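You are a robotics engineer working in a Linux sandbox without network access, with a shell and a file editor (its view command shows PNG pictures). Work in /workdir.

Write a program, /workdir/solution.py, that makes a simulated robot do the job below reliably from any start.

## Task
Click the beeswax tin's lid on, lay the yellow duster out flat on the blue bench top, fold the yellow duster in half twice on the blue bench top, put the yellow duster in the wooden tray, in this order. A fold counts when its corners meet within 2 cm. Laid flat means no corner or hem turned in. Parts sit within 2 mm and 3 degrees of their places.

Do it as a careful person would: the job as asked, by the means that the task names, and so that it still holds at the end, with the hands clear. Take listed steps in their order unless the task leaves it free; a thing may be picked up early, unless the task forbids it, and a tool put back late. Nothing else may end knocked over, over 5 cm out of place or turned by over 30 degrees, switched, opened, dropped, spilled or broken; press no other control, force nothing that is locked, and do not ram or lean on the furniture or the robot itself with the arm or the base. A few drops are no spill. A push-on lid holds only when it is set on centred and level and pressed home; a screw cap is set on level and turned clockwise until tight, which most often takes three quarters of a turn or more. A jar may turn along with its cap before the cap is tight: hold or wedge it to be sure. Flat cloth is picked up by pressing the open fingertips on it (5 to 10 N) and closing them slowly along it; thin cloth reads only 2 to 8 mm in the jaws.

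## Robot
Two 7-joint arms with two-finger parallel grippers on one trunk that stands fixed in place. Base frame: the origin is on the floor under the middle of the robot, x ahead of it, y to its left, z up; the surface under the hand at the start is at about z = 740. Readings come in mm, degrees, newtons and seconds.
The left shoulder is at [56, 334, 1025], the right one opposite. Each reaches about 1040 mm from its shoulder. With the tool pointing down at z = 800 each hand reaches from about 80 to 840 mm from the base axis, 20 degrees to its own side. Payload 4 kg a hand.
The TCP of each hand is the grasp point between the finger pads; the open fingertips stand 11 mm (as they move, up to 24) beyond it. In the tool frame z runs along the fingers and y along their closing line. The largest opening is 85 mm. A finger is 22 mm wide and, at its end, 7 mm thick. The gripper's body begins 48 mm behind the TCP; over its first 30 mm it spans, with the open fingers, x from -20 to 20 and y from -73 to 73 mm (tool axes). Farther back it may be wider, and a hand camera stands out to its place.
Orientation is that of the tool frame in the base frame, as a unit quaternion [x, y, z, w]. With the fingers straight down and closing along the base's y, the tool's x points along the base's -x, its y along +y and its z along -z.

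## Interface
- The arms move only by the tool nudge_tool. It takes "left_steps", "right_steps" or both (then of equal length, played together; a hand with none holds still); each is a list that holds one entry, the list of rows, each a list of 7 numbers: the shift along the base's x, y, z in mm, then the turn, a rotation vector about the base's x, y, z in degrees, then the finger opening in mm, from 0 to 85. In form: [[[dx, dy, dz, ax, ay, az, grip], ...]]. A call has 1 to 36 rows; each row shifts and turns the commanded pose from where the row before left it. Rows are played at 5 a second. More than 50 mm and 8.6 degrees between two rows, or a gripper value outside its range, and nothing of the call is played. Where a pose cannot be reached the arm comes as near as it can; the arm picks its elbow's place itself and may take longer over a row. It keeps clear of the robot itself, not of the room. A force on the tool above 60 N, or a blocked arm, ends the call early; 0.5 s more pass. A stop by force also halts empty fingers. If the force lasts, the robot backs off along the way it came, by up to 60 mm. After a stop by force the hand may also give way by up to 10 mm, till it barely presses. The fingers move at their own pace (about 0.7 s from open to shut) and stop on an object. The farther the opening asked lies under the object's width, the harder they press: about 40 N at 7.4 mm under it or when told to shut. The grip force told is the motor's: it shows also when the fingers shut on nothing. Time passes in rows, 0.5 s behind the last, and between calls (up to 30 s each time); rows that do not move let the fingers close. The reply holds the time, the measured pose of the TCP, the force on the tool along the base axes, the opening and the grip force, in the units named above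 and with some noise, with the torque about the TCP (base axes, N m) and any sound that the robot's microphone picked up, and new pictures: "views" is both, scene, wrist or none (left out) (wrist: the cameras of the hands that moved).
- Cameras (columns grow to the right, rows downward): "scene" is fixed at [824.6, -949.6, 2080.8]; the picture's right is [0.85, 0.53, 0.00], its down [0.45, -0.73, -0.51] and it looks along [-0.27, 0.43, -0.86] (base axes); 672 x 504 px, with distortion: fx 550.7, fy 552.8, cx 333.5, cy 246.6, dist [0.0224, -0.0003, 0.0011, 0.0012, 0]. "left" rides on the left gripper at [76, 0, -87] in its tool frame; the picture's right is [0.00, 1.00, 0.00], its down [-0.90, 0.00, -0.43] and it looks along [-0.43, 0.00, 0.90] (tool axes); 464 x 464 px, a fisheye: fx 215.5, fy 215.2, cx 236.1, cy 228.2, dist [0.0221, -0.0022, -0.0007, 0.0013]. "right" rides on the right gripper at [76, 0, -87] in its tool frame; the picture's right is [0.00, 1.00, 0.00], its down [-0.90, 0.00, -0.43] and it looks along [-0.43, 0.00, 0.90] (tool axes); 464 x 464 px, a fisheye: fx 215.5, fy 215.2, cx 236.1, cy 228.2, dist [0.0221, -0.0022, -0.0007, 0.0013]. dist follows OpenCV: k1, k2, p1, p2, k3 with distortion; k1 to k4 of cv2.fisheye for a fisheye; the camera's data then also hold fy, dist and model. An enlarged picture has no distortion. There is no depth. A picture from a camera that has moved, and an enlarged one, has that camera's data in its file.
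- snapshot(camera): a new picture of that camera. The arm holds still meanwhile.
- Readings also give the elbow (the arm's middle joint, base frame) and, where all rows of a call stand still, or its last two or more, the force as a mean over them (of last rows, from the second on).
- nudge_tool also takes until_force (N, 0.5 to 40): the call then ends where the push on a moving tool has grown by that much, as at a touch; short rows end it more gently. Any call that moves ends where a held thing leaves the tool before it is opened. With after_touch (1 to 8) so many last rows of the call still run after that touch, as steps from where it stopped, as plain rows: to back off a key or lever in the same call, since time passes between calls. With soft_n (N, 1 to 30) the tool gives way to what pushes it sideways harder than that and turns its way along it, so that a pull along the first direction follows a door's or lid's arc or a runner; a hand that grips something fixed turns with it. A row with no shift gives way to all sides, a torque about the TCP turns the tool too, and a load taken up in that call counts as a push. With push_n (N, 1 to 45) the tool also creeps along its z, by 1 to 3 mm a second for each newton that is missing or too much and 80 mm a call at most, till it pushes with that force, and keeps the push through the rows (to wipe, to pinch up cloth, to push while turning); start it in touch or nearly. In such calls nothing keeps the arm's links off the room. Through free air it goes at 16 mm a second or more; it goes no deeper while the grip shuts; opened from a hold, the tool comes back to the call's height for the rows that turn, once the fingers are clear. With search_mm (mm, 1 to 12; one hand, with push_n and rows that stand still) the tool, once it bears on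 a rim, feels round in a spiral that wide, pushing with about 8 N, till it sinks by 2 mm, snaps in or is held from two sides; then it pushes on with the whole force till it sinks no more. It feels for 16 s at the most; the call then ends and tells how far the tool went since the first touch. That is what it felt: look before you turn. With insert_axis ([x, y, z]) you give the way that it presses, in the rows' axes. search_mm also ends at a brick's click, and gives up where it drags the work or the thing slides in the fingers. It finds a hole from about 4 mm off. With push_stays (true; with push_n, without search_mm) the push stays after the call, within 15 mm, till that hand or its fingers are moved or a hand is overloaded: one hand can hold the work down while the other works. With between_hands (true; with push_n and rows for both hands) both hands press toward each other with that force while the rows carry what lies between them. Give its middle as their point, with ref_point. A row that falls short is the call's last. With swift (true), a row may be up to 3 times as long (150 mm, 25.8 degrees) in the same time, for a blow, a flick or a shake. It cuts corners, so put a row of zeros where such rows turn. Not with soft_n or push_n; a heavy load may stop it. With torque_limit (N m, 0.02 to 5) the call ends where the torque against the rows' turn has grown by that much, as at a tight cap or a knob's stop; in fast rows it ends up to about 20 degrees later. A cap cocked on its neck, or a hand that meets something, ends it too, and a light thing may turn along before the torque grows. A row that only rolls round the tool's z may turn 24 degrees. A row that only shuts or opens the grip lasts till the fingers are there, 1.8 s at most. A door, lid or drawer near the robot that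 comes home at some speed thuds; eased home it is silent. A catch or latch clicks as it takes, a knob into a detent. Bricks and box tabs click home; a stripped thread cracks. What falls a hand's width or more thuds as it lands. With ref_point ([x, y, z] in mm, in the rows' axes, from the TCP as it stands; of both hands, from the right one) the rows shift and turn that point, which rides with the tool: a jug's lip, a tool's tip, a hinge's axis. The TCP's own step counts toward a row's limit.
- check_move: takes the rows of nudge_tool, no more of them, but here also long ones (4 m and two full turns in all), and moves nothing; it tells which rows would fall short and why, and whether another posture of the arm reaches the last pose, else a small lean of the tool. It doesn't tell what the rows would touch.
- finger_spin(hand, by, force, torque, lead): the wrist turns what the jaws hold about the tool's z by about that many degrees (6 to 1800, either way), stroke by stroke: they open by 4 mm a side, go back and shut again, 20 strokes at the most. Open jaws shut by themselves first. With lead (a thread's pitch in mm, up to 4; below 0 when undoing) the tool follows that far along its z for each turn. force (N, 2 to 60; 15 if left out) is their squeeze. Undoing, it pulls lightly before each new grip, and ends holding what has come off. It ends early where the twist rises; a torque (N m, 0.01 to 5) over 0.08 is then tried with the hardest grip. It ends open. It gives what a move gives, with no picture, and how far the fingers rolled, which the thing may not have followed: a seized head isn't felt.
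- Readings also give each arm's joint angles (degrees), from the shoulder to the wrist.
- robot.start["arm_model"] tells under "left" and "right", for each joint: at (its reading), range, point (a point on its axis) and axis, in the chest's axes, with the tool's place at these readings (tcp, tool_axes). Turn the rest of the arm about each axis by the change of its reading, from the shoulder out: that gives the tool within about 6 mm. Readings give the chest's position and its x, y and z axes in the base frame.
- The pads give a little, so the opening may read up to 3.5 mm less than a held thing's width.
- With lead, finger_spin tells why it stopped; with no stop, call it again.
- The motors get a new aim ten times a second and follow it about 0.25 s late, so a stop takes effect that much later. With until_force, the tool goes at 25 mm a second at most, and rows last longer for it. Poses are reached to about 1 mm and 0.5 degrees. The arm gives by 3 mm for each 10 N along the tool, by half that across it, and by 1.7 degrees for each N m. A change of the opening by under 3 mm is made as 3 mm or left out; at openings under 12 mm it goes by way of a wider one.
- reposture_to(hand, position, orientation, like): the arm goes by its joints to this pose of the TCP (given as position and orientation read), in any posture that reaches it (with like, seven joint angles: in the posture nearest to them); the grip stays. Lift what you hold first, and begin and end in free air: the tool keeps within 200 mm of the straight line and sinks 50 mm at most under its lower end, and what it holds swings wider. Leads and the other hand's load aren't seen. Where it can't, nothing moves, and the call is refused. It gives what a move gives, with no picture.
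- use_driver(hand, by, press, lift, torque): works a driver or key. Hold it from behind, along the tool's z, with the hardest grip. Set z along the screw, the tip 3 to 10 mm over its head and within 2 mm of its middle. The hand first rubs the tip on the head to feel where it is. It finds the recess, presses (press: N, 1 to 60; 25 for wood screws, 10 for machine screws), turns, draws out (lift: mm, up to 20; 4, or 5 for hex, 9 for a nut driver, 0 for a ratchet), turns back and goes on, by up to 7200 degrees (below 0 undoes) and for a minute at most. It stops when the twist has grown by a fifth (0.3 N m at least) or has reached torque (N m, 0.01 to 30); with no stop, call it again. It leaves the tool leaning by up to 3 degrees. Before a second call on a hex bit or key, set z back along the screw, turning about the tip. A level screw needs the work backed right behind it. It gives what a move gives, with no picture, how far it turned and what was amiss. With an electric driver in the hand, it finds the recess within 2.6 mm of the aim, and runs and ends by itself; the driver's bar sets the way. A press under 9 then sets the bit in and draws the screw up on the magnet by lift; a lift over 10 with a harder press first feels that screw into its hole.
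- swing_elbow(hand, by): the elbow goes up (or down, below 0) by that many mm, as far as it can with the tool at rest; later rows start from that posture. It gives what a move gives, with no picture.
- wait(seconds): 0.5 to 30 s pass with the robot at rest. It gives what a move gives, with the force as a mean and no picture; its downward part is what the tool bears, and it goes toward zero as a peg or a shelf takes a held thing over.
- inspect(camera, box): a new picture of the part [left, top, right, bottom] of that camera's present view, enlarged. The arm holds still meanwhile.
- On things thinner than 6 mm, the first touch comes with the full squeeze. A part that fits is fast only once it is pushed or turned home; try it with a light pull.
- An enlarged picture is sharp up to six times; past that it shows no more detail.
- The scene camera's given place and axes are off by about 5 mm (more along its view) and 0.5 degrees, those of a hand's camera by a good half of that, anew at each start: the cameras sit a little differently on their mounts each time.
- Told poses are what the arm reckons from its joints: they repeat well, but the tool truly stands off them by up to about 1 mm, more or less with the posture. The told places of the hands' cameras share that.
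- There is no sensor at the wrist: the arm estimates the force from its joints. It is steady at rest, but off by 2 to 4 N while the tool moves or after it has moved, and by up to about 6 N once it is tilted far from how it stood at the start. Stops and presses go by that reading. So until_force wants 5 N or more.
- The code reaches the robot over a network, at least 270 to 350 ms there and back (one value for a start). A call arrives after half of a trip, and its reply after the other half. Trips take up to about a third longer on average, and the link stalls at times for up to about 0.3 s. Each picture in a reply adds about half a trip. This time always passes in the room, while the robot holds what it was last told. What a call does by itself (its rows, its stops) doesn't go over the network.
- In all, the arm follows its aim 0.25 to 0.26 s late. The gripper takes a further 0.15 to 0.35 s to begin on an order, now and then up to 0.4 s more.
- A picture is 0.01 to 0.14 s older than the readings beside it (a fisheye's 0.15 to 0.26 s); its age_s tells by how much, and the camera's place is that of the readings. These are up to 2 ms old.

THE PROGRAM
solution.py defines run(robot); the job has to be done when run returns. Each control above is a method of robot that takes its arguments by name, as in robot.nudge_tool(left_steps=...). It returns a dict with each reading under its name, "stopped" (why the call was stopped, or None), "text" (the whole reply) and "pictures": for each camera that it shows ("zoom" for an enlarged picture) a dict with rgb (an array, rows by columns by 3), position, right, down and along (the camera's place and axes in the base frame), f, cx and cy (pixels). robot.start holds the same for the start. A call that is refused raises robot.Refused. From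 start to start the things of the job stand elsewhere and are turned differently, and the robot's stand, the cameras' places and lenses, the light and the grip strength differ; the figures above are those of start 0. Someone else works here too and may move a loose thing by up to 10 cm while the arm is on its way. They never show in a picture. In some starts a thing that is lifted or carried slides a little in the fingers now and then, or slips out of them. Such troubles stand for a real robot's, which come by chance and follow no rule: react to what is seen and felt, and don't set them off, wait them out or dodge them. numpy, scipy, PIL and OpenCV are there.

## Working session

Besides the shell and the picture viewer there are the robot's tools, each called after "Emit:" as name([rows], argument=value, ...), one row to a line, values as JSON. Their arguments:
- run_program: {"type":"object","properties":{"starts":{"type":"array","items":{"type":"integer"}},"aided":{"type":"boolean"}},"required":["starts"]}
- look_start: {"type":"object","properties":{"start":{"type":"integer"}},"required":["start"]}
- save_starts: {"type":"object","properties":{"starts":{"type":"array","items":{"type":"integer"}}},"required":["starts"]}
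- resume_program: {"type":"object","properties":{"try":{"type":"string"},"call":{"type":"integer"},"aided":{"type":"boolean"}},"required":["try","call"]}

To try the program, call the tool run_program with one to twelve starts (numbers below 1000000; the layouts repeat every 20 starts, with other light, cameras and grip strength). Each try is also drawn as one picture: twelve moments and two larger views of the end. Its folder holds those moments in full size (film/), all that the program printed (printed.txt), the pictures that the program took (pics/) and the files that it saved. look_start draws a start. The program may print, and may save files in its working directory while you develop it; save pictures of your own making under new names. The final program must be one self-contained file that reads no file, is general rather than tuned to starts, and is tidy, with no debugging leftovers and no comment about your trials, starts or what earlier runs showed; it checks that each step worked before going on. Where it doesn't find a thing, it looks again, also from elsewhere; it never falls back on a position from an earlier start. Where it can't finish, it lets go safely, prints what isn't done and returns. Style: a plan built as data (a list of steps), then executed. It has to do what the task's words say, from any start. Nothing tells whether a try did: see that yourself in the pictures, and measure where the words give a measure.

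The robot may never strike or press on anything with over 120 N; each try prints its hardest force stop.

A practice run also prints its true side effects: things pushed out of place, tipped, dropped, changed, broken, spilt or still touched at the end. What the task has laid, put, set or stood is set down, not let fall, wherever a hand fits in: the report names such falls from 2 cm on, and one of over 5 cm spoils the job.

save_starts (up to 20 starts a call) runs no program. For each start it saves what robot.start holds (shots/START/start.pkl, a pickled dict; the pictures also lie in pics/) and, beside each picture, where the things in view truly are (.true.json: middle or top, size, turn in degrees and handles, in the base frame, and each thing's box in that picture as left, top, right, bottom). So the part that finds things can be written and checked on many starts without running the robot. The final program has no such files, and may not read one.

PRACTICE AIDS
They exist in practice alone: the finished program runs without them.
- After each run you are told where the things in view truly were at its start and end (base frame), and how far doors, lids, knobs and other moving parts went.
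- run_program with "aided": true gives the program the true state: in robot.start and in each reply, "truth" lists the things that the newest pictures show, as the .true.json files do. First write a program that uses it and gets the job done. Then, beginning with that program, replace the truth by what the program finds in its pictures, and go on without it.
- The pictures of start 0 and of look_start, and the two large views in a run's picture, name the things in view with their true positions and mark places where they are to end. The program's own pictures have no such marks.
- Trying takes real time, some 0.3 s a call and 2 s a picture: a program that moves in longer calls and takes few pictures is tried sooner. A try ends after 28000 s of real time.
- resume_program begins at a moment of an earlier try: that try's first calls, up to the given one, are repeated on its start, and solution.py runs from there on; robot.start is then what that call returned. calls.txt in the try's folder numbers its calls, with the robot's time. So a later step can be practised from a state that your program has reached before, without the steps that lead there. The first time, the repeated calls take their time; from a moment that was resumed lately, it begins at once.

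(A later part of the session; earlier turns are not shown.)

```bash
cd /workdir/dev; cat job.py
```

```text
# ---------------------------------------------------------------- the robot at its bench

class Station(Arms):
    """The arms with their cameras, and what these have seen of the bench."""

    def __init__(self, robot):
        super().__init__(robot)
        self.bench = None
        self.camera_error = {}

    def corrected(self, hand, picture):
        error = self.pose(hand).rotation().apply(self.camera_error.get(hand, np.zeros(3)))
        return dict(picture, position=picture["position"] - error)

    def snapshot(self, hand):
        return self.corrected(hand, self.call("snapshot", camera=hand)["pictures"][hand])

    def enlarge(self, hand, picture, points):
        pixels = project(picture, points)
        middle, half = (pixels.max(axis=0) + pixels.min(axis=0)) / 2, np.ptp(pixels, axis=0).max() / 2 + 2
        box = np.clip([*(middle - half), *(middle + half)], 0, len(picture["rgb"]) - 1)
        return self.corrected(hand, self.call("inspect", camera=hand, box=[int(edge) for edge in box])["pictures"]["zoom"])

    def view_from(self, hand, pose):
        """A picture from a pose, with the other hand out of the way."""
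        self.move({hand: [pose], other(hand): [parked(other(hand))]}, 300, 16)
        return self.snapshot(hand)

    def overview(self, hand, place):
        self.opening[hand] = 85.0
        picture = self.view_from(hand, look_pose(hand, place, 300.0))
        self.bench.update(picture)
        return picture

    def survey(self, _):
        """Bring both arms to a posture with room for the wrists, and map the bench."""
        for hand, y in (("left", 380.0), ("right", -300.0)):
            pose = Pose(np.array([350.0, y, 1010.0]), 0.0, np.zeros(2))
            self.call("reposture_to", hand=hand, position=pose.tcp().tolist(),
                      orientation=pose.rotation().as_quat().tolist(), like=[0, 10, 0, 100, 0, 70, 0])
        self.bench = Bench([self.snapshot(hand) for hand in HANDS])
        self.overview("right", self.bench.spot(280, 0))

    def calibrate(self, hand, place, height, locate):
        """Find how a camera sits on its mount: its error turns with the hand, while a thing stays put."""
        if hand in self.camera_error:
            return
        axes, places = [], []
        for turn in (85, 0, -85):
            places.append(locate(self.view_from(hand, look_pose(hand, place, height, [turn]))))
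            axes.append(np.c_[np.eye(2), self.pose(hand).rotation().as_matrix()[:2, :2]])
        solution = np.linalg.lstsq(np.vstack(axes), np.ravel(places), rcond=None)[0]
        if abs(np.vstack(axes) @ solution - np.ravel(places)).max() > 1.5:
            raise Setback("something moved while the camera was being checked")
        self.camera_error[hand] = np.r_[solution[2:], 0.0]

    def make_safe(self):
        """Set down whatever is held, on the bench, and lift the open hands."""
        holding = [hand for hand in HANDS if self.opening[hand] < self.gap(hand) - 1.5]
        if holding and max(self.height(hand) for hand in holding) > 20:
            now = {hand: self.pose(hand) for hand in holding}
            middle = np.mean([pose.tip[:2] for pose in now.values()], axis=0)
            spots = middle + np.mgrid[-400:401:20, -400:401:20].reshape(2, -1).T
            spot = min(spots, key=lambda spot: norm(spot - middle) + 20 * sum(
                max(70 - self.bench.clearance(pose.tip[:2] + spot - middle), 0) for pose in now.values()))
            now = {hand: pose.shifted(np.r_[spot - middle, max(BENCH + 45 - pose.tip[2], 0)]) for hand, pose in now.items()}
            self.play(self.rows({hand: [pose] for hand, pose in now.items()}, 120.0, 8.0))
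            self.lower({hand: free_pose(hand, above(pose.tip, 0), pose.yaw) for hand, pose in now.items()})
        for hand in holding:
            self.stay([hand], 1, min(self.gap(hand) + 25, 85.0))
        low = [hand for hand in HANDS if self.height(hand) < 120]
        if low:
            self.lift(low, 110)


class Tin:
    """The beeswax tin and its lid; the left hand's work."""

    HAND = "left"

    def __init__(self, station):
        self.station = station
        self.shut = False

    def look(self):
        """The places of the tin and the lid, unless the tin is shut."""
        station, found = self.station, {}
        for back, aside in ((140, 330), (200, 160), (140, 470), (330, 330), (200, -100)):
            if self.shut or len(found) == 2:
                return found
            spot = station.bench.spot(back, aside)
            for disc in find_discs(station.overview(self.HAND, spot), station.bench, spot, (LID + TIN) / 2, 420.0):
                found.setdefault("lid" if disc.lettered else "tin", disc.place)
        return found

    def middle(self, picture, near, height):
        box = [above(near + heading(angle) * 38, height) for angle in range(0, 360, 45)]
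        return disc_middle(self.station.enlarge(self.HAND, picture, np.array(box)), near, height)

    def pick_out(self, picture, near, height, lettered):
        for disc in find_discs(picture, self.station.bench, near, height, 160.0):
            if disc.lettered == lettered:
                return disc.place
        raise Setback("the tin or its lid is not where it was seen")

    def sight(self, place, height, lettered):
        """The exact middle of the lid or the tin, seen from close above, and the picture."""
        for _ in range(4):
            picture = self.station.view_from(self.HAND, look_pose(self.HAND, place, height + 15))
            place, aimed = self.pick_out(picture, place, height, lettered), place
            if norm(place - aimed) < 5:
                return self.middle(picture, place, height), picture
        raise Setback("the tin or its lid does not stay put")

    def upright(self, place, height):
        return Pose(above(place, height), self.station.pose(self.HAND).yaw, np.zeros(2))

    def seat(self, picture):
        """Where the lid seems to sit in the jaws, in the hand's own axes."""
        pose = self.station.pose(self.HAND)
        offset = self.middle(picture, pose.tip[:2], pose.tip[2] - BENCH + LID + 1) - pose.tip[:2]
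        return pose.rotation().inv().apply(np.r_[offset, 0.0])

    def take_lid(self, place, top):
        station, hand = self.station, self.HAND
        station.opening[hand] = 78.0
        station.move({hand: [self.upright(place, top + 15)]})
        station.lower({hand: self.upright(place, top - LID - 1)})
        if station.height(hand) > top - LID + 1:
            raise Setback("the fingers met something on their way to the lid")
        station.stay([hand], 2, 50.0)
        if not 55 < station.gap(hand) < 64:
            raise Setback("the jaws missed the lid")

    def set_lid(self, place):
        station, hand = self.station, self.HAND
        station.sounds = ""
        station.move({hand: [self.upright(place, TIN + 14)]})
        station.move({hand: [self.upright(place, TIN + 7)]}, 60)
        station.lower({hand: self.upright(place, TIN - 14)}, 6.0)
        station.stay([hand], 8, push_n=20)
        station.stay([hand], 1, 74.0)
        station.lift([hand], 35)

    def press_home(self, place):
        """Press the lid's middle with the shut fingertips; returns how high its top then is."""
        station, hand = self.station, self.HAND
        station.opening[hand] = 0.0
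        station.move({hand: [self.upright(station.pose(hand).tip, 52), self.upright(place, 52)]}, 60)
        station.lower({hand: self.upright(place, SHUT_TIN - 5)}, 6.0)
        station.stay([hand], 10, push_n=36)
        top = station.height(hand)
        station.lift([hand], 35)
        station.opening[hand] = 85.0
        return top

    def close(self, found):
        station, hand = self.station, self.HAND
        if "lid" not in found:
            raise Setback("the lid is nowhere to be seen")
        if "tin" in found:
            station.calibrate(hand, found["lid"], 120.0, lambda picture: self.middle(
                picture, self.pick_out(picture, found["lid"], LID, True), LID))
            self.take_lid(self.sight(found["lid"], LID, True)[0], LID)
            seat = self.seat(station.snapshot(hand))
            station.lift([hand], 40)
            tin, picture = self.sight(found["tin"], TIN, False)
            if norm(self.seat(picture) - seat) > 4 or station.gap(hand) < 55:
                raise Setback("the lid slid in the jaws")
            self.set_lid(tin)
            found["lid"] = tin
        lid = self.sight(found["lid"], SHUT_TIN + 4, True)[0]
        top = self.press_home(lid)
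        if -2 < top - SHUT_TIN < (1.8 if "snap" in station.sounds else 0.9):
            self.shut, station.bench.tin = True, lid
        elif top > SHUT_TIN:
            self.take_lid(self.sight(lid, top, True)[0], top)
            station.lift([hand], 15)
            raise Setback("the lid did not go home")


class Laundry:
    """The duster, from its heap to the tray."""

    def __init__(self, station):
        self.station = station
        self.place = None       # where the duster was last seen or laid
        self.seen = None        # how it looked, as long as it has not been touched since
        self.tray = None
        self.used = []          # places where it has just been held
        self.shares = []        # how open it was before each move towards flat
        self.chance = np.random.default_rng(0)

    # -------- looking

    def search(self):
        bench = self.station.bench
        spots = [bench.spot(back, aside) for back, aside in ((150, 0), (330, 0), (200, -330), (200, 330))]
        for spot in spots if self.place is None else [self.place] + spots:
            hand = "left" if spot[1] > -240 else "right"
            picture = self.station.overview(hand, spot)
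            with contextlib.suppress(Setback):
                return hand, spot, picture, Duster(TopView([picture], spot - 450, spot + 450, 2.0), bench)
        raise Setback("the duster is nowhere to be seen")

    def look(self):
        """The duster as it lies now, seen from straight above."""
        station = self.station
        if self.seen is not None:
            return self.seen
        for _ in range(3):
            hand, spot, picture, rough = self.search()
            self.place = (rough.outline.min(axis=0) + rough.outline.max(axis=0)) / 2
            if norm(self.place - spot) < 80:
                break
        count = 1 if np.ptp(rough.outline, axis=0).max() < 260 else 4
        spots = rough.view.points[rough.view.grown(rough.mask, 16)]
        sector = (np.degrees(np.arctan2(*(spots - self.place).T[::-1])) - station.pose(hand).yaw) % 360 * count // 360
        pictures = [station.enlarge(hand, picture, np.c_[part, np.full(len(part), BENCH)])
                    for part in (spots[sector == index] for index in range(count)) if len(part) > 50]
        self.seen = Duster(TopView([picture] + pictures, spots.min(axis=0) - 35, spots.max(axis=0) + 35), station.bench)
        return self.seen

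    def has_moved(self, duster, hand):
        """Whether a hand that hovers over the duster sees it lie otherwise than it was seen."""
        before = duster.view
        now = TopView([self.station.snapshot(hand)], before.low, before.points[-1, -1] + before.step / 2, before.step)
        near = now.seen & (norm(now.points - now.eye[:2]) < 170)
        gone = now.blue & before.grown(duster.mask, -12)
        come = now.yellow & before.blue & ~before.grown(duster.mask, 30)
        return (near & (gone | come)).sum() * now.step ** 2 > 500

    def find_tray(self):
        station = self.station
        self.seen = None
        spots = [station.bench.spot(back, aside) for back, aside in ((150, -390), (250, -300), (150, -480))]
        for spot in spots if self.tray is None else [self.tray.centre] + spots:
            tray = find_tray(station.overview("right", spot), spot)
            if tray.match > 0.55:
                self.tray = tray
                return tray
        raise Setback("the tray is nowhere to be seen")

    def look_in_tray(self):
        """None if the folded duster lies in the tray; otherwise the duster as it lies."""
        if self.tray is not None and self.seen is None:
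            picture = self.station.overview("right", self.tray.centre)
            tray = find_tray(picture, self.tray.centre)
            view = TopView([picture], tray.centre - 250, tray.centre + 250, 2.0, 15.0)
            cloth = view.points[largest(view.grown(view.grown(view.yellow, -6), 6))] - tray.centre
            if tray.match > 0.45 and 0.18 < len(cloth) * view.step ** 2 / DUSTER ** 2 < 0.36:
                if max(abs(cloth @ heading(tray.yaw + turn)).max() for turn in (0, 90)) < TRAY / 2 - 3:
                    return None
        return self.look()

    # -------- handling

    def first_possible(self, carries):
        for carry in itertools.islice(filter(None, carries), 14):
            route = [{hand: pose.shifted(UP * 90) for hand, pose in carry.poses.items()}, carry.poses, *carry.route]
            if self.station.can_move({hand: [poses.get(hand, parked(hand)) for poses in route] for hand in HANDS}):
                return carry
        raise Setback("the hands cannot get at the duster")

    def press_on(self, carry, duster=None):
        """Bring the open fingertips down on the duster; if it is given, make sure that it still lies as seen."""
        station, poses = self.station, carry.poses
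        station.opening.update({hand: bite.opening for hand, bite in carry.bites.items()})
        paths = {hand: [poses[hand].shifted(UP * by) if hand in poses else parked(hand) for by in (90, 36)] for hand in HANDS}
        self.seen = None
        station.move(paths, [300, 200], 16)
        if duster is not None and any(self.has_moved(duster, hand) for hand in poses):
            raise Setback("the duster has been moved")
        station.lower(poses, 10.0)
        station.stay(poses, 5, push_n=PRESS)
        if max(station.height(hand) for hand in poses) > 20:
            raise Setback("something hard lies under the fingers")

    def pinch(self, carry, duster=None, thickest=26.0):
        """Press the open fingertips on the cloth and close them along it."""
        station, bites = self.station, carry.bites
        self.press_on(carry, duster)
        station.opening.update(dict.fromkeys(bites, 0.0))
        station.play({hand: [[*(bite.way * bite.opening * bite.lead * share), 0.1 * sway, 0, 0, 0, 0]
                             for share, sway in ((0.35, 1), (0.35, -1), (0.2, 1), (0.08, -1), (0.02, 1), (0, -1))]
                      for hand, bite in bites.items()}, push_n=PRESS)
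        if max(station.gap(hand) for hand in bites) > 20:
            station.stay(bites, 4, push_n=PRESS)
        for rise in (3.0, 0.0):
            weak = [hand for hand in bites if station.squeeze(hand) < 10]
            if weak:
                station.opening.update({hand: max(station.gap(hand) + 0.5, 4.0) for hand in weak})
                station.stay(weak)
                station.opening.update(dict.fromkeys(weak, 0.0))
                station.play({hand: [[0, 0, by, 0, 0, 0, 0] for by in (rise, 0, 0, 0)] for hand in weak})
        if not all(1.0 < station.gap(hand) < thickest for hand in bites):
            self.smooth_out(carry, 0.0)
            raise Setback("the pinch did not take the cloth well")

    def follow(self, route):
        """Carry cloth along a route. If a hand loses its hold, the rest is set down without leaving the bench."""
        station, lead = self.station, next(iter(route[0]))
        for _ in range(5):
            corners = [station.pose(lead).tip] + [poses[lead].tip for poses in route]
            reply = station.play(station.rows({hand: [poses[hand] for poses in route] for hand in route[0]}, 180.0, 12.0))
            if "left the tool" not in (reply["stopped"] or ""):
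                break
            here = station.pose(lead).tip
            route = route[np.argmin([norm(here - a) + norm(here - b) - norm(a - b) for a, b in zip(corners, corners[1:])]):]
            if min(station.gap(hand) for hand in route[0]) < 1.0:
                route = [poses for poses in route[:-1] if poses[lead].tip[0] > station.bench.front + 40] + route[-1:]
        if reply["stopped"]:
            raise Setback(reply["stopped"])

    def smooth_out(self, carry, draw):
        """Open the fingers along the bench and draw them on a little, which smooths the pinched ridge out."""
        station, bites = self.station, carry.bites
        station.stay(bites, 3, push_n=5)
        station.opening.update({hand: bite.opening for hand, bite in bites.items()})
        now = {hand: station.pose(hand) for hand in bites}
        middle = np.mean([pose.tip[:2] for pose in now.values()], axis=0)
        shifts = {hand: unit(pose.tip[:2] - middle) * draw / 6 - carry.way(hand, pose) * (bites[hand].opening * bites[hand].lead + draw)
                  for hand, pose in now.items()}
        station.play({hand: [[*(shift * share), 0.1 * sway, 0, 0, 0, bites[hand].opening]
                             for share, sway in ((0.25, 1), (0.2, -1), (0.15, 1), (0.15, -1), (0.15, 1), (0.1, -1))]
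                      for hand, shift in shifts.items()}, push_n=5)
        station.lift(bites)

    def tip_over(self, carry):
        """Open the leaning fingers and draw them off forward, so that the ridge between them lies down."""
        station = self.station
        station.opening.update({hand: station.gap(hand) + 20 for hand in carry.bites})
        station.stay(carry.bites)
        station.move({hand: [station.pose(hand).shifted(np.r_[carry.ahead * 34, 10])] for hand in carry.bites}, 80)
        station.lift(carry.bites)

    # -------- the steps

    def spread(self, duster):
        """One move towards a flat duster. The longer it has not opened further, the more the choice is varied."""
        bench = self.station.bench
        self.shares.append(duster.area / DUSTER ** 2)
        gains = np.diff(np.maximum.accumulate(self.shares), prepend=0) > 0.03
        stale = len(gains) - 1 - np.flatnonzero(gains)[-1]
        hems = sorted(((promise + 12 * stale * self.chance.normal(), carry) for promise, carry in hem_carries(duster, bench)),
                      key=lambda entry: -entry[0])
        hems = [carry for promise, carry in hems if promise > 110 + 20 * stale * (self.shares[-1] < 0.75)]
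        hidden = self.shares[-1] > 0.4 and duster.inner_hem.sum() < 250
        tips = itertools.islice(filter(None, tip_carries(duster, bench, self.used, hidden)), 6)
        carry = self.first_possible(itertools.chain(hems[:5], tips, middle_carries(duster, bench)))
        self.used += [bite.point for bite in carry.bites.values()]
        self.pinch(carry)
        self.place, self.used = carry.goal, [pose.tip[:2] for pose in carry.route[-1].values()]
        self.follow(carry.route)
        if carry.over:
            self.tip_over(carry)
        else:
            self.smooth_out(carry, 28.0)

    def fold(self, duster, carries, thickest):
        self.shares.clear()
        carry = self.first_possible(carries(duster, self.station.bench))
        self.pinch(carry, duster, thickest)
        self.place = carry.goal
        self.follow(carry.route)
        self.tip_over(carry)

    def put_away(self, duster):
        tray = self.find_tray()
        carry = self.first_possible(tray_carries(duster, tray))
        self.pinch(carry, duster)
        self.follow(carry.route[:5])
        now = find_tray(self.station.snapshot("right"), tray.centre)
        if now.match > 0.35 and norm(now.centre - tray.centre) > 15:
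            self.tray, carry = now, next(tray_carries(duster, now), carry)
        self.place = carry.goal
        self.follow(carry.route[4:])
        self.tip_over(carry)


# ---------------------------------------------------------------- the plan

Step = namedtuple("Step", "goal look done ready act tries")


def make_plan(station):
    """Each step looks; if it is done the next follows, if it cannot begin the one before is taken up again."""
    tin, laundry = Tin(station), Laundry(station)

    def always(_):
        return True

    return [
        Step("find the bench", lambda: station.bench, bool, always, station.survey, 3),
        Step("click the tin's lid on", tin.look, lambda _: tin.shut, always, tin.close, 8),
        Step("lay the duster out flat", laundry.look, Duster.lies_flat, always, laundry.spread, 30),
        Step("fold the duster in half", laundry.look, Duster.folded_once, Duster.lies_flat,
             lambda duster: laundry.fold(duster, first_folds, 8.0), 8),
        Step("fold the duster in half again", laundry.look, Duster.folded_twice, Duster.folded_once,
             lambda duster: laundry.fold(duster, second_folds, 16.0), 8),
        Step("put the duster in the tray", laundry.look_in_tray, lambda duster: duster is None, Duster.folded_twice,
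             laundry.put_away, 6),
    ]


def run(robot):
    station = Station(robot)
    plan = make_plan(station)
    tries = [0] * len(plan)
    index = 0
    while index < len(plan):
        step = plan[index]
        try:
            sight = step.look()
            if step.done(sight):
                index += 1
            elif not step.ready(sight):
                index -= 1
            elif tries[index] >= step.tries:
                break
            else:
                step.act(sight)
                tries[index] += 1
        except (Setback, robot.Refused) as trouble:
            print(f"{step.goal}: {trouble}")
            tries[index] += 1
            with contextlib.suppress(Setback, robot.Refused):
                station.make_safe()
            if tries[index] > step.tries:
                break
    with contextlib.suppress(Setback, robot.Refused):
        station.move({hand: [parked(hand)] for hand in HANDS})
    print("Not done: " + "; ".join(step.goal for step in plan[index:]) if plan[index:] else "Done.")
```

```bash
cd /workdir/dev; cat dbg.py; echo ------; cat big.py; echo -----; cat res.py; echo -----; cat draw.py; echo ----; cat mk.sh; echo ----; cat ld.py; echo ----; cat sm.py; echo ---; cat st.py; echo ---; cat tv.py; echo; cat lg2.sh; echo ---; cat t10.py
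```

```text
# ======== development only
import os, pickle, time, inspect as _insp, traceback
np.set_printoptions(precision=1, suppress=True, linewidth=200)
LOG=open('log.txt','w'); TRUTH={}; COUNT=[0,0]; LAST={}
def log(*a): print(*a,file=LOG,flush=True)
def cloth():
    t=TRUTH.get('yellow duster')
    if t and 'own_corners' in t:
        c=np.array(t['own_corners']); d=[int(round(norm(c[i]-c[j]))) for i,j in ((0,1),(1,2),(2,3),(3,0),(0,2),(1,3))]
        log('   cloth',c.astype(int).tolist(),'top',t['top_z'],'open',t['lies_open'],'DIST',d)
_call=Arms.call
def _logged(self,control,**kw):
    for t in self.state.get('truth') or []: TRUTH.setdefault(t['name'],t)
    who=next((f.function for f in _insp.stack(0)[1:] if f.function not in ('call','play','move','stay','can_move','lower','lift','<lambda>','<listcomp>','<dictcomp>')),'')
    COUNT[1]+=1
    rep=_call(self,control,**kw); L=self.state
    for t in rep.get('truth') or []: TRUTH[t['name']]=t
    if control=='check_move': log('   check:',' | '.join(l[:200] for l in rep['text'].split('\n') if not l.startswith(('left_','right_','chest','time'))))
    elif control in ('snapshot','inspect'): LAST[control]=next(iter(rep['pictures'].values()))
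    else:
        log(f"[{who}] t={L['time']} #{COUNT[1]} real={time.time()%10000:.0f}",*[f"{h[0]}:{L[h+'_position']} F{L[h+'_force']} T{L[h+'_ft_torque']} g{L[h+'_finger_gap']}/{L[h+'_grip_force']}" for h in HANDS],*[np.round(L[h+'_joint angles']).astype(int) for h in HANDS])
        for l in rep.get('text','').split('\n'):
            if not l.startswith(('left_','right_','chest','time')) and l.strip() and 'allow a turn' not in l: log('     >',l[:260])
    return rep
Arms.call=_logged
def frame(im,size=560):
    k=min(1,size/max(im.shape[:2])); im=cv2.resize(im,None,fx=k,fy=k); o=np.zeros((size,size,3),np.uint8); o[:im.shape[0],:im.shape[1]]=im; return o
def hook(cls,name,after=None,before=None):
    f=getattr(cls,name)
    def g(self,*a,**k):
        if before:
            try: before(self,*a,**k)
            except Exception: log(traceback.format_exc())
        r=f(self,*a,**k)
        if after:
            try: after(self,r,*a,**k)
            except Exception: log(traceback.format_exc())
        return r
    setattr(cls,name,g)
_tv=TopView.__init__
def _tvi(self,pictures,*a,**k): _tv(self,pictures,*a,**k); self._src=(pictures,a,k)
TopView.__init__=_tvi
def _look(self,D):
    if D is LAST.get('D'): return
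    LAST['D']=D; c=D.corners(); COUNT[0]+=1; LAST['n']=f'x{COUNT[0]:03d}_look'
    log('   SEEN %s #%d area %.2f hemmed %.2f flaps %s flat %d once %d twice %d'%(LAST['n'],COUNT[1],D.area/DUSTER**2,D.hemmed.mean(),[int(norm(a-b)) for a,b in D.flaps()],D.lies_flat(),D.folded_once(),D.folded_twice()),norm(c-np.roll(c,1,0)),c.ravel()); cloth()
    b=self.station.bench
    pickle.dump((D.view._src,dict(front=b.front,ends=b.ends,tin=b.tin,bare=b.bare,distances=b.distances),dict(TRUTH)),open(LAST['n']+'.pkl','wb'))
    cv2.imwrite(LAST['n']+'.png',frame(draw(D))[...,::-1])
hook(Laundry,'look',_look)
def _carry(self,c,_):
    log('   CARRY over',c.over,'turn %.0f width %.0f'%(c.turn,c.width or 0),*[f'{h} bite {b.point} az {azimuth(b.way):.0f} yaw {c.poses[h].yaw:.0f} lean {c.poses[h].lean} -> {c.route[-1][h].tip} yaw {c.route[-1][h].yaw:.0f};' for h,b in c.bites.items()])
    cv2.imwrite(LAST['n']+'.png',frame(draw(LAST['D'],[(b.span()[0],b.span()[-1]) for b in c.bites.values()]))[...,::-1])
    LAST['carry']=c
hook(Laundry,'first_possible',_carry)
SPY=[False,0]
def spy(L,tag):
    if not SPY[0]: return
    st=L.station; c=LAST['carry']; m=np.mean([st.pose(h).tip for h in c.bites],axis=0); m[2]=(m[2]+BENCH)/2
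    u=project(st.robot.start['pictures']['scene'] if 'scene' in st.robot.start['pictures'] else SCENE[0],m); w=75 if max(norm(o) for o in c.offsets.values())>100 else 55
    box=[int(v) for v in np.clip([u[0]-w,u[1]-w*.75,u[0]+w,u[1]+w*.75],0,[671,503,671,503])]
    im=st.call('inspect',camera='scene',box=box)['pictures']['zoom']['rgb']; SPY[1]+=1
    cv2.imwrite(f"{LAST['n'][:4]}_s{SPY[1]:02d}_{tag}.jpg",im[...,::-1]); log('   SPY',tag); cloth()
SCENE=[]
hook(Laundry,'pinch',lambda s,r,*a: spy(s,'pinch'))
_follow=Laundry.follow
def follow(self,route):
    if not SPY[0] or len(route)<6: _follow(self,route); return spy(self,'part')
    cuts=[0,4,len(route)]
    for a,b in zip(cuts,cuts[1:]): _follow(self,route[a:b]); spy(self,f'way{b}')
Laundry.follow=follow
for name in ('fold','put_away'):
    hook(Laundry,name,lambda s,r,*a: (spy(s,'end'),SPY.__setitem__(0,False)),lambda s,*a: SPY.__setitem__(0,True))
hook(Laundry,'spread',None,lambda s,*a: SPY.__setitem__(0,False))
hook(Laundry,'has_moved',lambda s,r,*a: log('   MOVED?',r))
hook(Laundry,'find_tray',lambda s,r: log('   TRAY',r,TRUTH.get('duster tray')))
hook(Laundry,'look_in_tray',lambda s,r: (log('   IN TRAY',r is None),cloth()))
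def tt(n): return (TRUTH.get(n) or {}).get('centre'),(TRUTH.get(n) or {}).get('tilt')
hook(Tin,'look',lambda s,r: log('   TINLOOK',r,'true',tt('beeswax tin'),tt('beeswax lid')))
hook(Tin,'sight',lambda s,r,p,h,l: log('   SIGHT lettered',l,r[0],'true',tt('beeswax lid' if l else 'beeswax tin')))
hook(Tin,'seat',lambda s,r,p: log('   SEAT',r))
hook(Tin,'press_home',lambda s,r,p: log('   TOP',r))
hook(Station,'calibrate',lambda s,r,h,*a: log('   CALIB',h,s.camera_error.get(h)))
hook(Station,'survey',lambda s,r,_: log('   BENCH',s.bench.front,s.bench.ends,TRUTH.get('blue bench top')))
hook(Station,'make_safe',None,lambda s: log('   SETBACK',traceback.format_exc().strip().split('\n')[-1]))
class Cap(Exception): pass
CAP=[1e9]
_run=run
def _capped(self):
    if self.station.state['time']>CAP[0]: raise Cap()
def caphook(name):
    f=getattr(Laundry,name)
    def g(self,*a,**k): _capped(self); return f(self,*a,**k)
    setattr(Laundry,name,g)
caphook('spread')
def run(robot):
    try: _run(robot)
    except Cap: print('CAP')
    except Exception: print(traceback.format_exc()); log(traceback.format_exc())
------
CAP[0]=900
_mp=make_plan
def make_plan(st):
    p=_mp(st); L=p[2].look.__self__; n=[int(abs(st.robot.start['right_position'][0])*10)]
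    def second(D):
        n[0]+=1; v=n[0]%3; log('   VARIANT',['two','one','slant'][v])
        L.fold(D,[second_folds,lambda d,b:single_folds(d,b,0),lambda d,b:single_folds(d,b,30)][v],16.)
    p[2]=p[2]._replace(tries=99)
    p[4]=p[4]._replace(act=second,done=lambda D:D.folded_twice() and st.state['time']>600)
    return p
-----
CAP[0]=0
_mp=make_plan
def make_plan(st):
    SCENE.append(st.call('snapshot',camera='scene')['pictures']['scene'])
    st.bench=Bench([st.snapshot(h) for h in HANDS]); st.bench.tin=np.array([493.,283.]); st.camera_error={'left':np.array([1.7,-.6,0])}
    p=_mp(st); p[2].look.__self__.place=np.array([545.,0]); return p[2:]
-----
def draw(D,marks=()):
    v=D.view; im=v.rgb.copy(); px=lambda p:tuple(int(a) for a in np.round((np.asarray(p)[:2]-v.low)/v.step))
    im[D.seams&~D.red]=(255,0,255)
    for h in D.hems():
        r=h.points; n=np.array([across(unit(b-a)) for a,b in zip(r[:-1],r[1:])])*-6
        cv2.polylines(im,[np.array([px(p) for p in r[1:]+n])],False,(255,255,255),2)
    for p,l in D.hem_corners: cv2.line(im,px(p),px(p-heading(l.mean())*20),(0,255,0),3)
    for p,q in marks: cv2.line(im,px(p),px(q),(0,0,0),2); cv2.circle(im,px(q),5,(0,0,0),2)
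    im=np.ascontiguousarray(im.transpose(1,0,2)[::-1,::-1])
    c=D.corners(); cv2.putText(im,f'{D.area/DUSTER**2:.2f} {D.hemmed.mean():.2f} {D.lies_flat():d}{D.folded_once():d}{D.folded_twice():d} '+' '.join(f'{a:.0f}' for a in norm(c-np.roll(c,1,0))),(5,im.shape[0]-8),0,0.7,(255,255,255),2)
    return im
----
#!/bin/bash
cd /workdir/dev; cat "$@" > ../solution.py
----
import sys,glob,pickle,time; sys.path.insert(0,'/workdir')
from solution import *
np.set_printoptions(precision=0, suppress=True, linewidth=200)
def ld(f):
    (pics,a,k),b,T=pickle.load(open(f,'rb'))
    B=Bench.__new__(Bench); B.__dict__.update(b); B.view=TopView([pics[0]],Bench.LOW,Bench.HIGH,Bench.STEP)
    return Duster(TopView(pics,*a,**k),B),B,T
def files(*specs):
    f=[]
    for r in specs:
        r,*rg=r.split(':'); g=sorted(glob.glob(f'/workdir/runs/{r}/x*look.pkl'))
        f+=[g[int(i)-1] for i in rg[0].split(',')] if len(rg)==1 else g[int(rg[0])-1:int(rg[1])] if rg else g
    return f
def up(im): return np.ascontiguousarray(im.transpose(1,0,2)[::-1,::-1])
def grid(ims,cols,size,labels,out='/workdir/dev/s.png'):
    rows=(len(ims)+cols-1)//cols; o=np.zeros((rows*size[1],cols*size[0],3),np.uint8)
    for i,(im,l) in enumerate(zip(ims,labels)):
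        k=min(size[0]/im.shape[1],size[1]/im.shape[0],1); im=cv2.resize(im,None,fx=k,fy=k,interpolation=cv2.INTER_AREA); cv2.putText(im,l,(2,14),0,0.5,(255,255,255),2)
        y,x=i//cols*size[1],i%cols*size[0]; o[y:y+im.shape[0],x:x+im.shape[1]]=im[:size[1],:size[0]]
    cv2.imwrite(out,o[...,::-1])
def lab(f): return f.split('/')[-2].split('start')[-1]+':'+f.split('/')[-1][1:4]
----
import sys,re,glob
def summ(r):
    out=[]; t=0; cur=None; last=None; gaps=''
    for l in open(f'/workdir/runs/{r}/log.txt'):
        m=re.search(r' t=([\d.]+)',l)
        if m: t=float(m.group(1))
        if 'SEEN' in l:
            m=re.search(r'x(\d+)_look #(\d+) area (\S+) hemmed (\S+) flaps (\[.*?\]) flat (\d) once (\d) twice (\d) \[(.*?)\]',l)
            cur=f"{int(m[1]):2d} #{m[2]} t{t:.0f} A{m[3]} h{m[4]} {m[6]}{m[7]}{m[8]} fl{m[5].replace(' ','')} s{','.join('%.0f'%float(v) for v in m[9].split())}"; out.append(cur); want=True
        elif 'cloth [[' in l and out:
            d=l.split('DIST')[1].strip().replace(' ',''); o=re.search(r'open (\S+)',l)[1]
            if want: out[-1]+=f' | o{o} {d}'; want=False
        elif 'IN TRAY True' in l: out.append('   IN TRAY'); want=True
        elif 'VARIANT' in l: out[-1]+=' '+l.split()[1].upper()
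        elif 'CARRY' in l and out:
            n=l.count('bite'); w=re.search(r'width (\d+)',l)[1]; ov='True' in l
            out[-1]+=f" => {'hem'+w if int(w) else ('two' if n==2 else 'tip')}{'^' if ov else ''} tn{re.search(r'turn (\S+)',l)[1]}"; hands=[h[0] for h in ('left','right') if h+' bite' in l]; gaps=''; mark=len(out[-1])
        elif l.startswith('[pinch]') and out:
            g=dict(zip('lr',re.findall(r' g(\S+)',l))); out[-1]=out[-1][:mark]+' g'+' '.join(f"{g[h].split('/')[0]}/{float(g[h].split('/')[1]):.0f}" for h in hands)
        elif 'SETBACK' in l:
            s=' !'+l.split('Setback:')[-1].strip()[:40]
            if not out: out.append('')
            if not out[-1].endswith(s): out[-1]+=s
        elif 'left the tool' in l and out: out[-1]+=' LEFT'
    print('=====',r); print('\n'.join(out))
for a in sys.argv[1:]:
    for d in sorted(glob.glob(f'/workdir/runs/{a}'),key=lambda d:int(d.split('start')[-1])): summ(d.split('/')[-1])
---
import sys,re,glob,ast,numpy as np
def go(r):
    mode=None; tag=None
    for l in open(f'/workdir/runs/{r}/log.txt'):
        if 'SEEN' in l:
            tag='look'; once=' once 1' in l; twice='twice 1' in l; n=re.search(r'x(\d+)',l)[1]
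            show=mode is not None or once
            mode='f2' if once else 'tw' if twice else None
            if twice: show=True
        elif 'VARIANT' in l: print('  ',l.strip())
        elif 'SPY' in l: tag=l.split()[1]; show=mode is not None
        elif 'IN TRAY' in l: tag='tray'; show=True
        elif 'CARRY' in l and mode: print('  ',l.strip()[:200])
        elif 'cloth [[' in l and show:
            c=np.array(ast.literal_eval(l.split('cloth ')[1].split(' top')[0]),float); d=l.split('DIST')[1].strip()
            m=c.mean(0); print(r[4:],n,tag.ljust(6),m.round(),' '.join(str(list(map(int,x))).replace(' ','') for x in (c-m).round()),d.replace(' ',''))
for a in sys.argv[1:]:
    for d in sorted(glob.glob(f'/workdir/runs/{a}'),key=lambda d:int(d.split('start')[-1])): go(d.split('/')[-1])
---
from ld import *
def show(f,marks=()):
    D,B,T=ld(f); v=D.view; im=v.rgb.copy(); px=lambda p:tuple(int(a) for a in np.round((np.asarray(p)[:2]-v.low)/v.step))
    for p,l in D.hem_corners: cv2.line(im,px(p),px(p-heading(l.mean())*20),(0,255,0),3)
    c=np.array(T['yellow duster']['own_corners'])
    for i,p in enumerate(c): cv2.circle(im,px(p),9,[(255,255,255),(0,0,0)][i%2],2)
    return up(im)
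if __name__=='__main__':
    fs=files(*sys.argv[1:]); grid([show(f) for f in fs],5,(400,400),[lab(f) for f in fs])

#!/bin/bash
cat ../runs/$1/log.txt | grep -v 'stops so far' | grep -vE 'view_from|press_on|MOVED|check:' | sed -E -e 's/ real=[0-9]*//' -e 's/ \[[-0-9 ]*\] \[[-0-9 ]*\]$//' -e 's/ T\[[^]]*\]//g' -e 's/ [lr]:\[[0-9.]*, -?[0-9.]*, 10[56][0-9.]*\] F\[[^]]*\] g[0-9.\/]*//' | cut -c1-${2:-200}
---
from ld import *
from multiprocessing import Pool
def one(f):
    D,B,T=ld(f); out=[]
    if not .2<D.area/330**2<.8: return out
    c=np.array(T['yellow duster']['own_corners'])[:,:2]
    angles,halfway=D.angles(9); n=len(angles)
    for i in np.flatnonzero((angles == ndimage.minimum_filter1d(angles, 13, mode="wrap")) & (angles < 150)):
        p=D.outline[i]; a=D.hemmed[(i+np.arange(2,11))%n].mean(); b=D.hemmed[(i-np.arange(2,11))%n].mean()
        hc=any(norm(q-p)<12 for q,_ in D.hem_corners)
        out.append((0,hc,(a>.7)*1+(b>.7),angles[i],norm(c-p).min(),D.hemmed[(i+np.arange(-3,4))%n].mean(),norm(p-D.centre)))
    for q,l in D.hem_corners:
        if norm(D.outline-q).min()>12: out.append((1,1,0,l[1]-l[0],norm(c-q).min(),1,norm(q-D.centre)))
    return out
if __name__=='__main__':
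    A=np.array(sum(Pool(8).map(one,files('042_start*')),[]),float); np.save('/tmp/tips.npy',A)
    def rep(n,m): d=A[m,4]; print(n,m.sum(),'<20 %.2f <45 %.2f <90 %.2f'%((d<20).mean(),(d<45).mean(),(d<90).mean()))
    rep('inner',A[:,0]==1)
    for hc in (1,0):
        for s in (2,1,0):
            for lo,hi in ((0,75),(75,110),(110,130),(130,150)):
                m=(A[:,0]==0)&(A[:,1]==hc)&(A[:,2]==s)&(A[:,3]>=lo)&(A[:,3]<hi)
                if m.sum()>3: rep(f'hc{hc} sides{s} {lo}-{hi}',m)
```

```bash
cd /workdir/dev; ls ../runs | tail -30
```

```text
025_start6
025_start7
026_start7
027_start7
028_start7
029_start7
030_start7
031_start7
032_start7
033_start7
034_start7
035_start7
036_start7
037_start7
038_start7
039_start7
040_start7
041_start7
042_start0
042_start1
042_start10
042_start11
042_start13
042_start14
042_start18
042_start19
042_start2
042_start3
042_start4
042_start8
```

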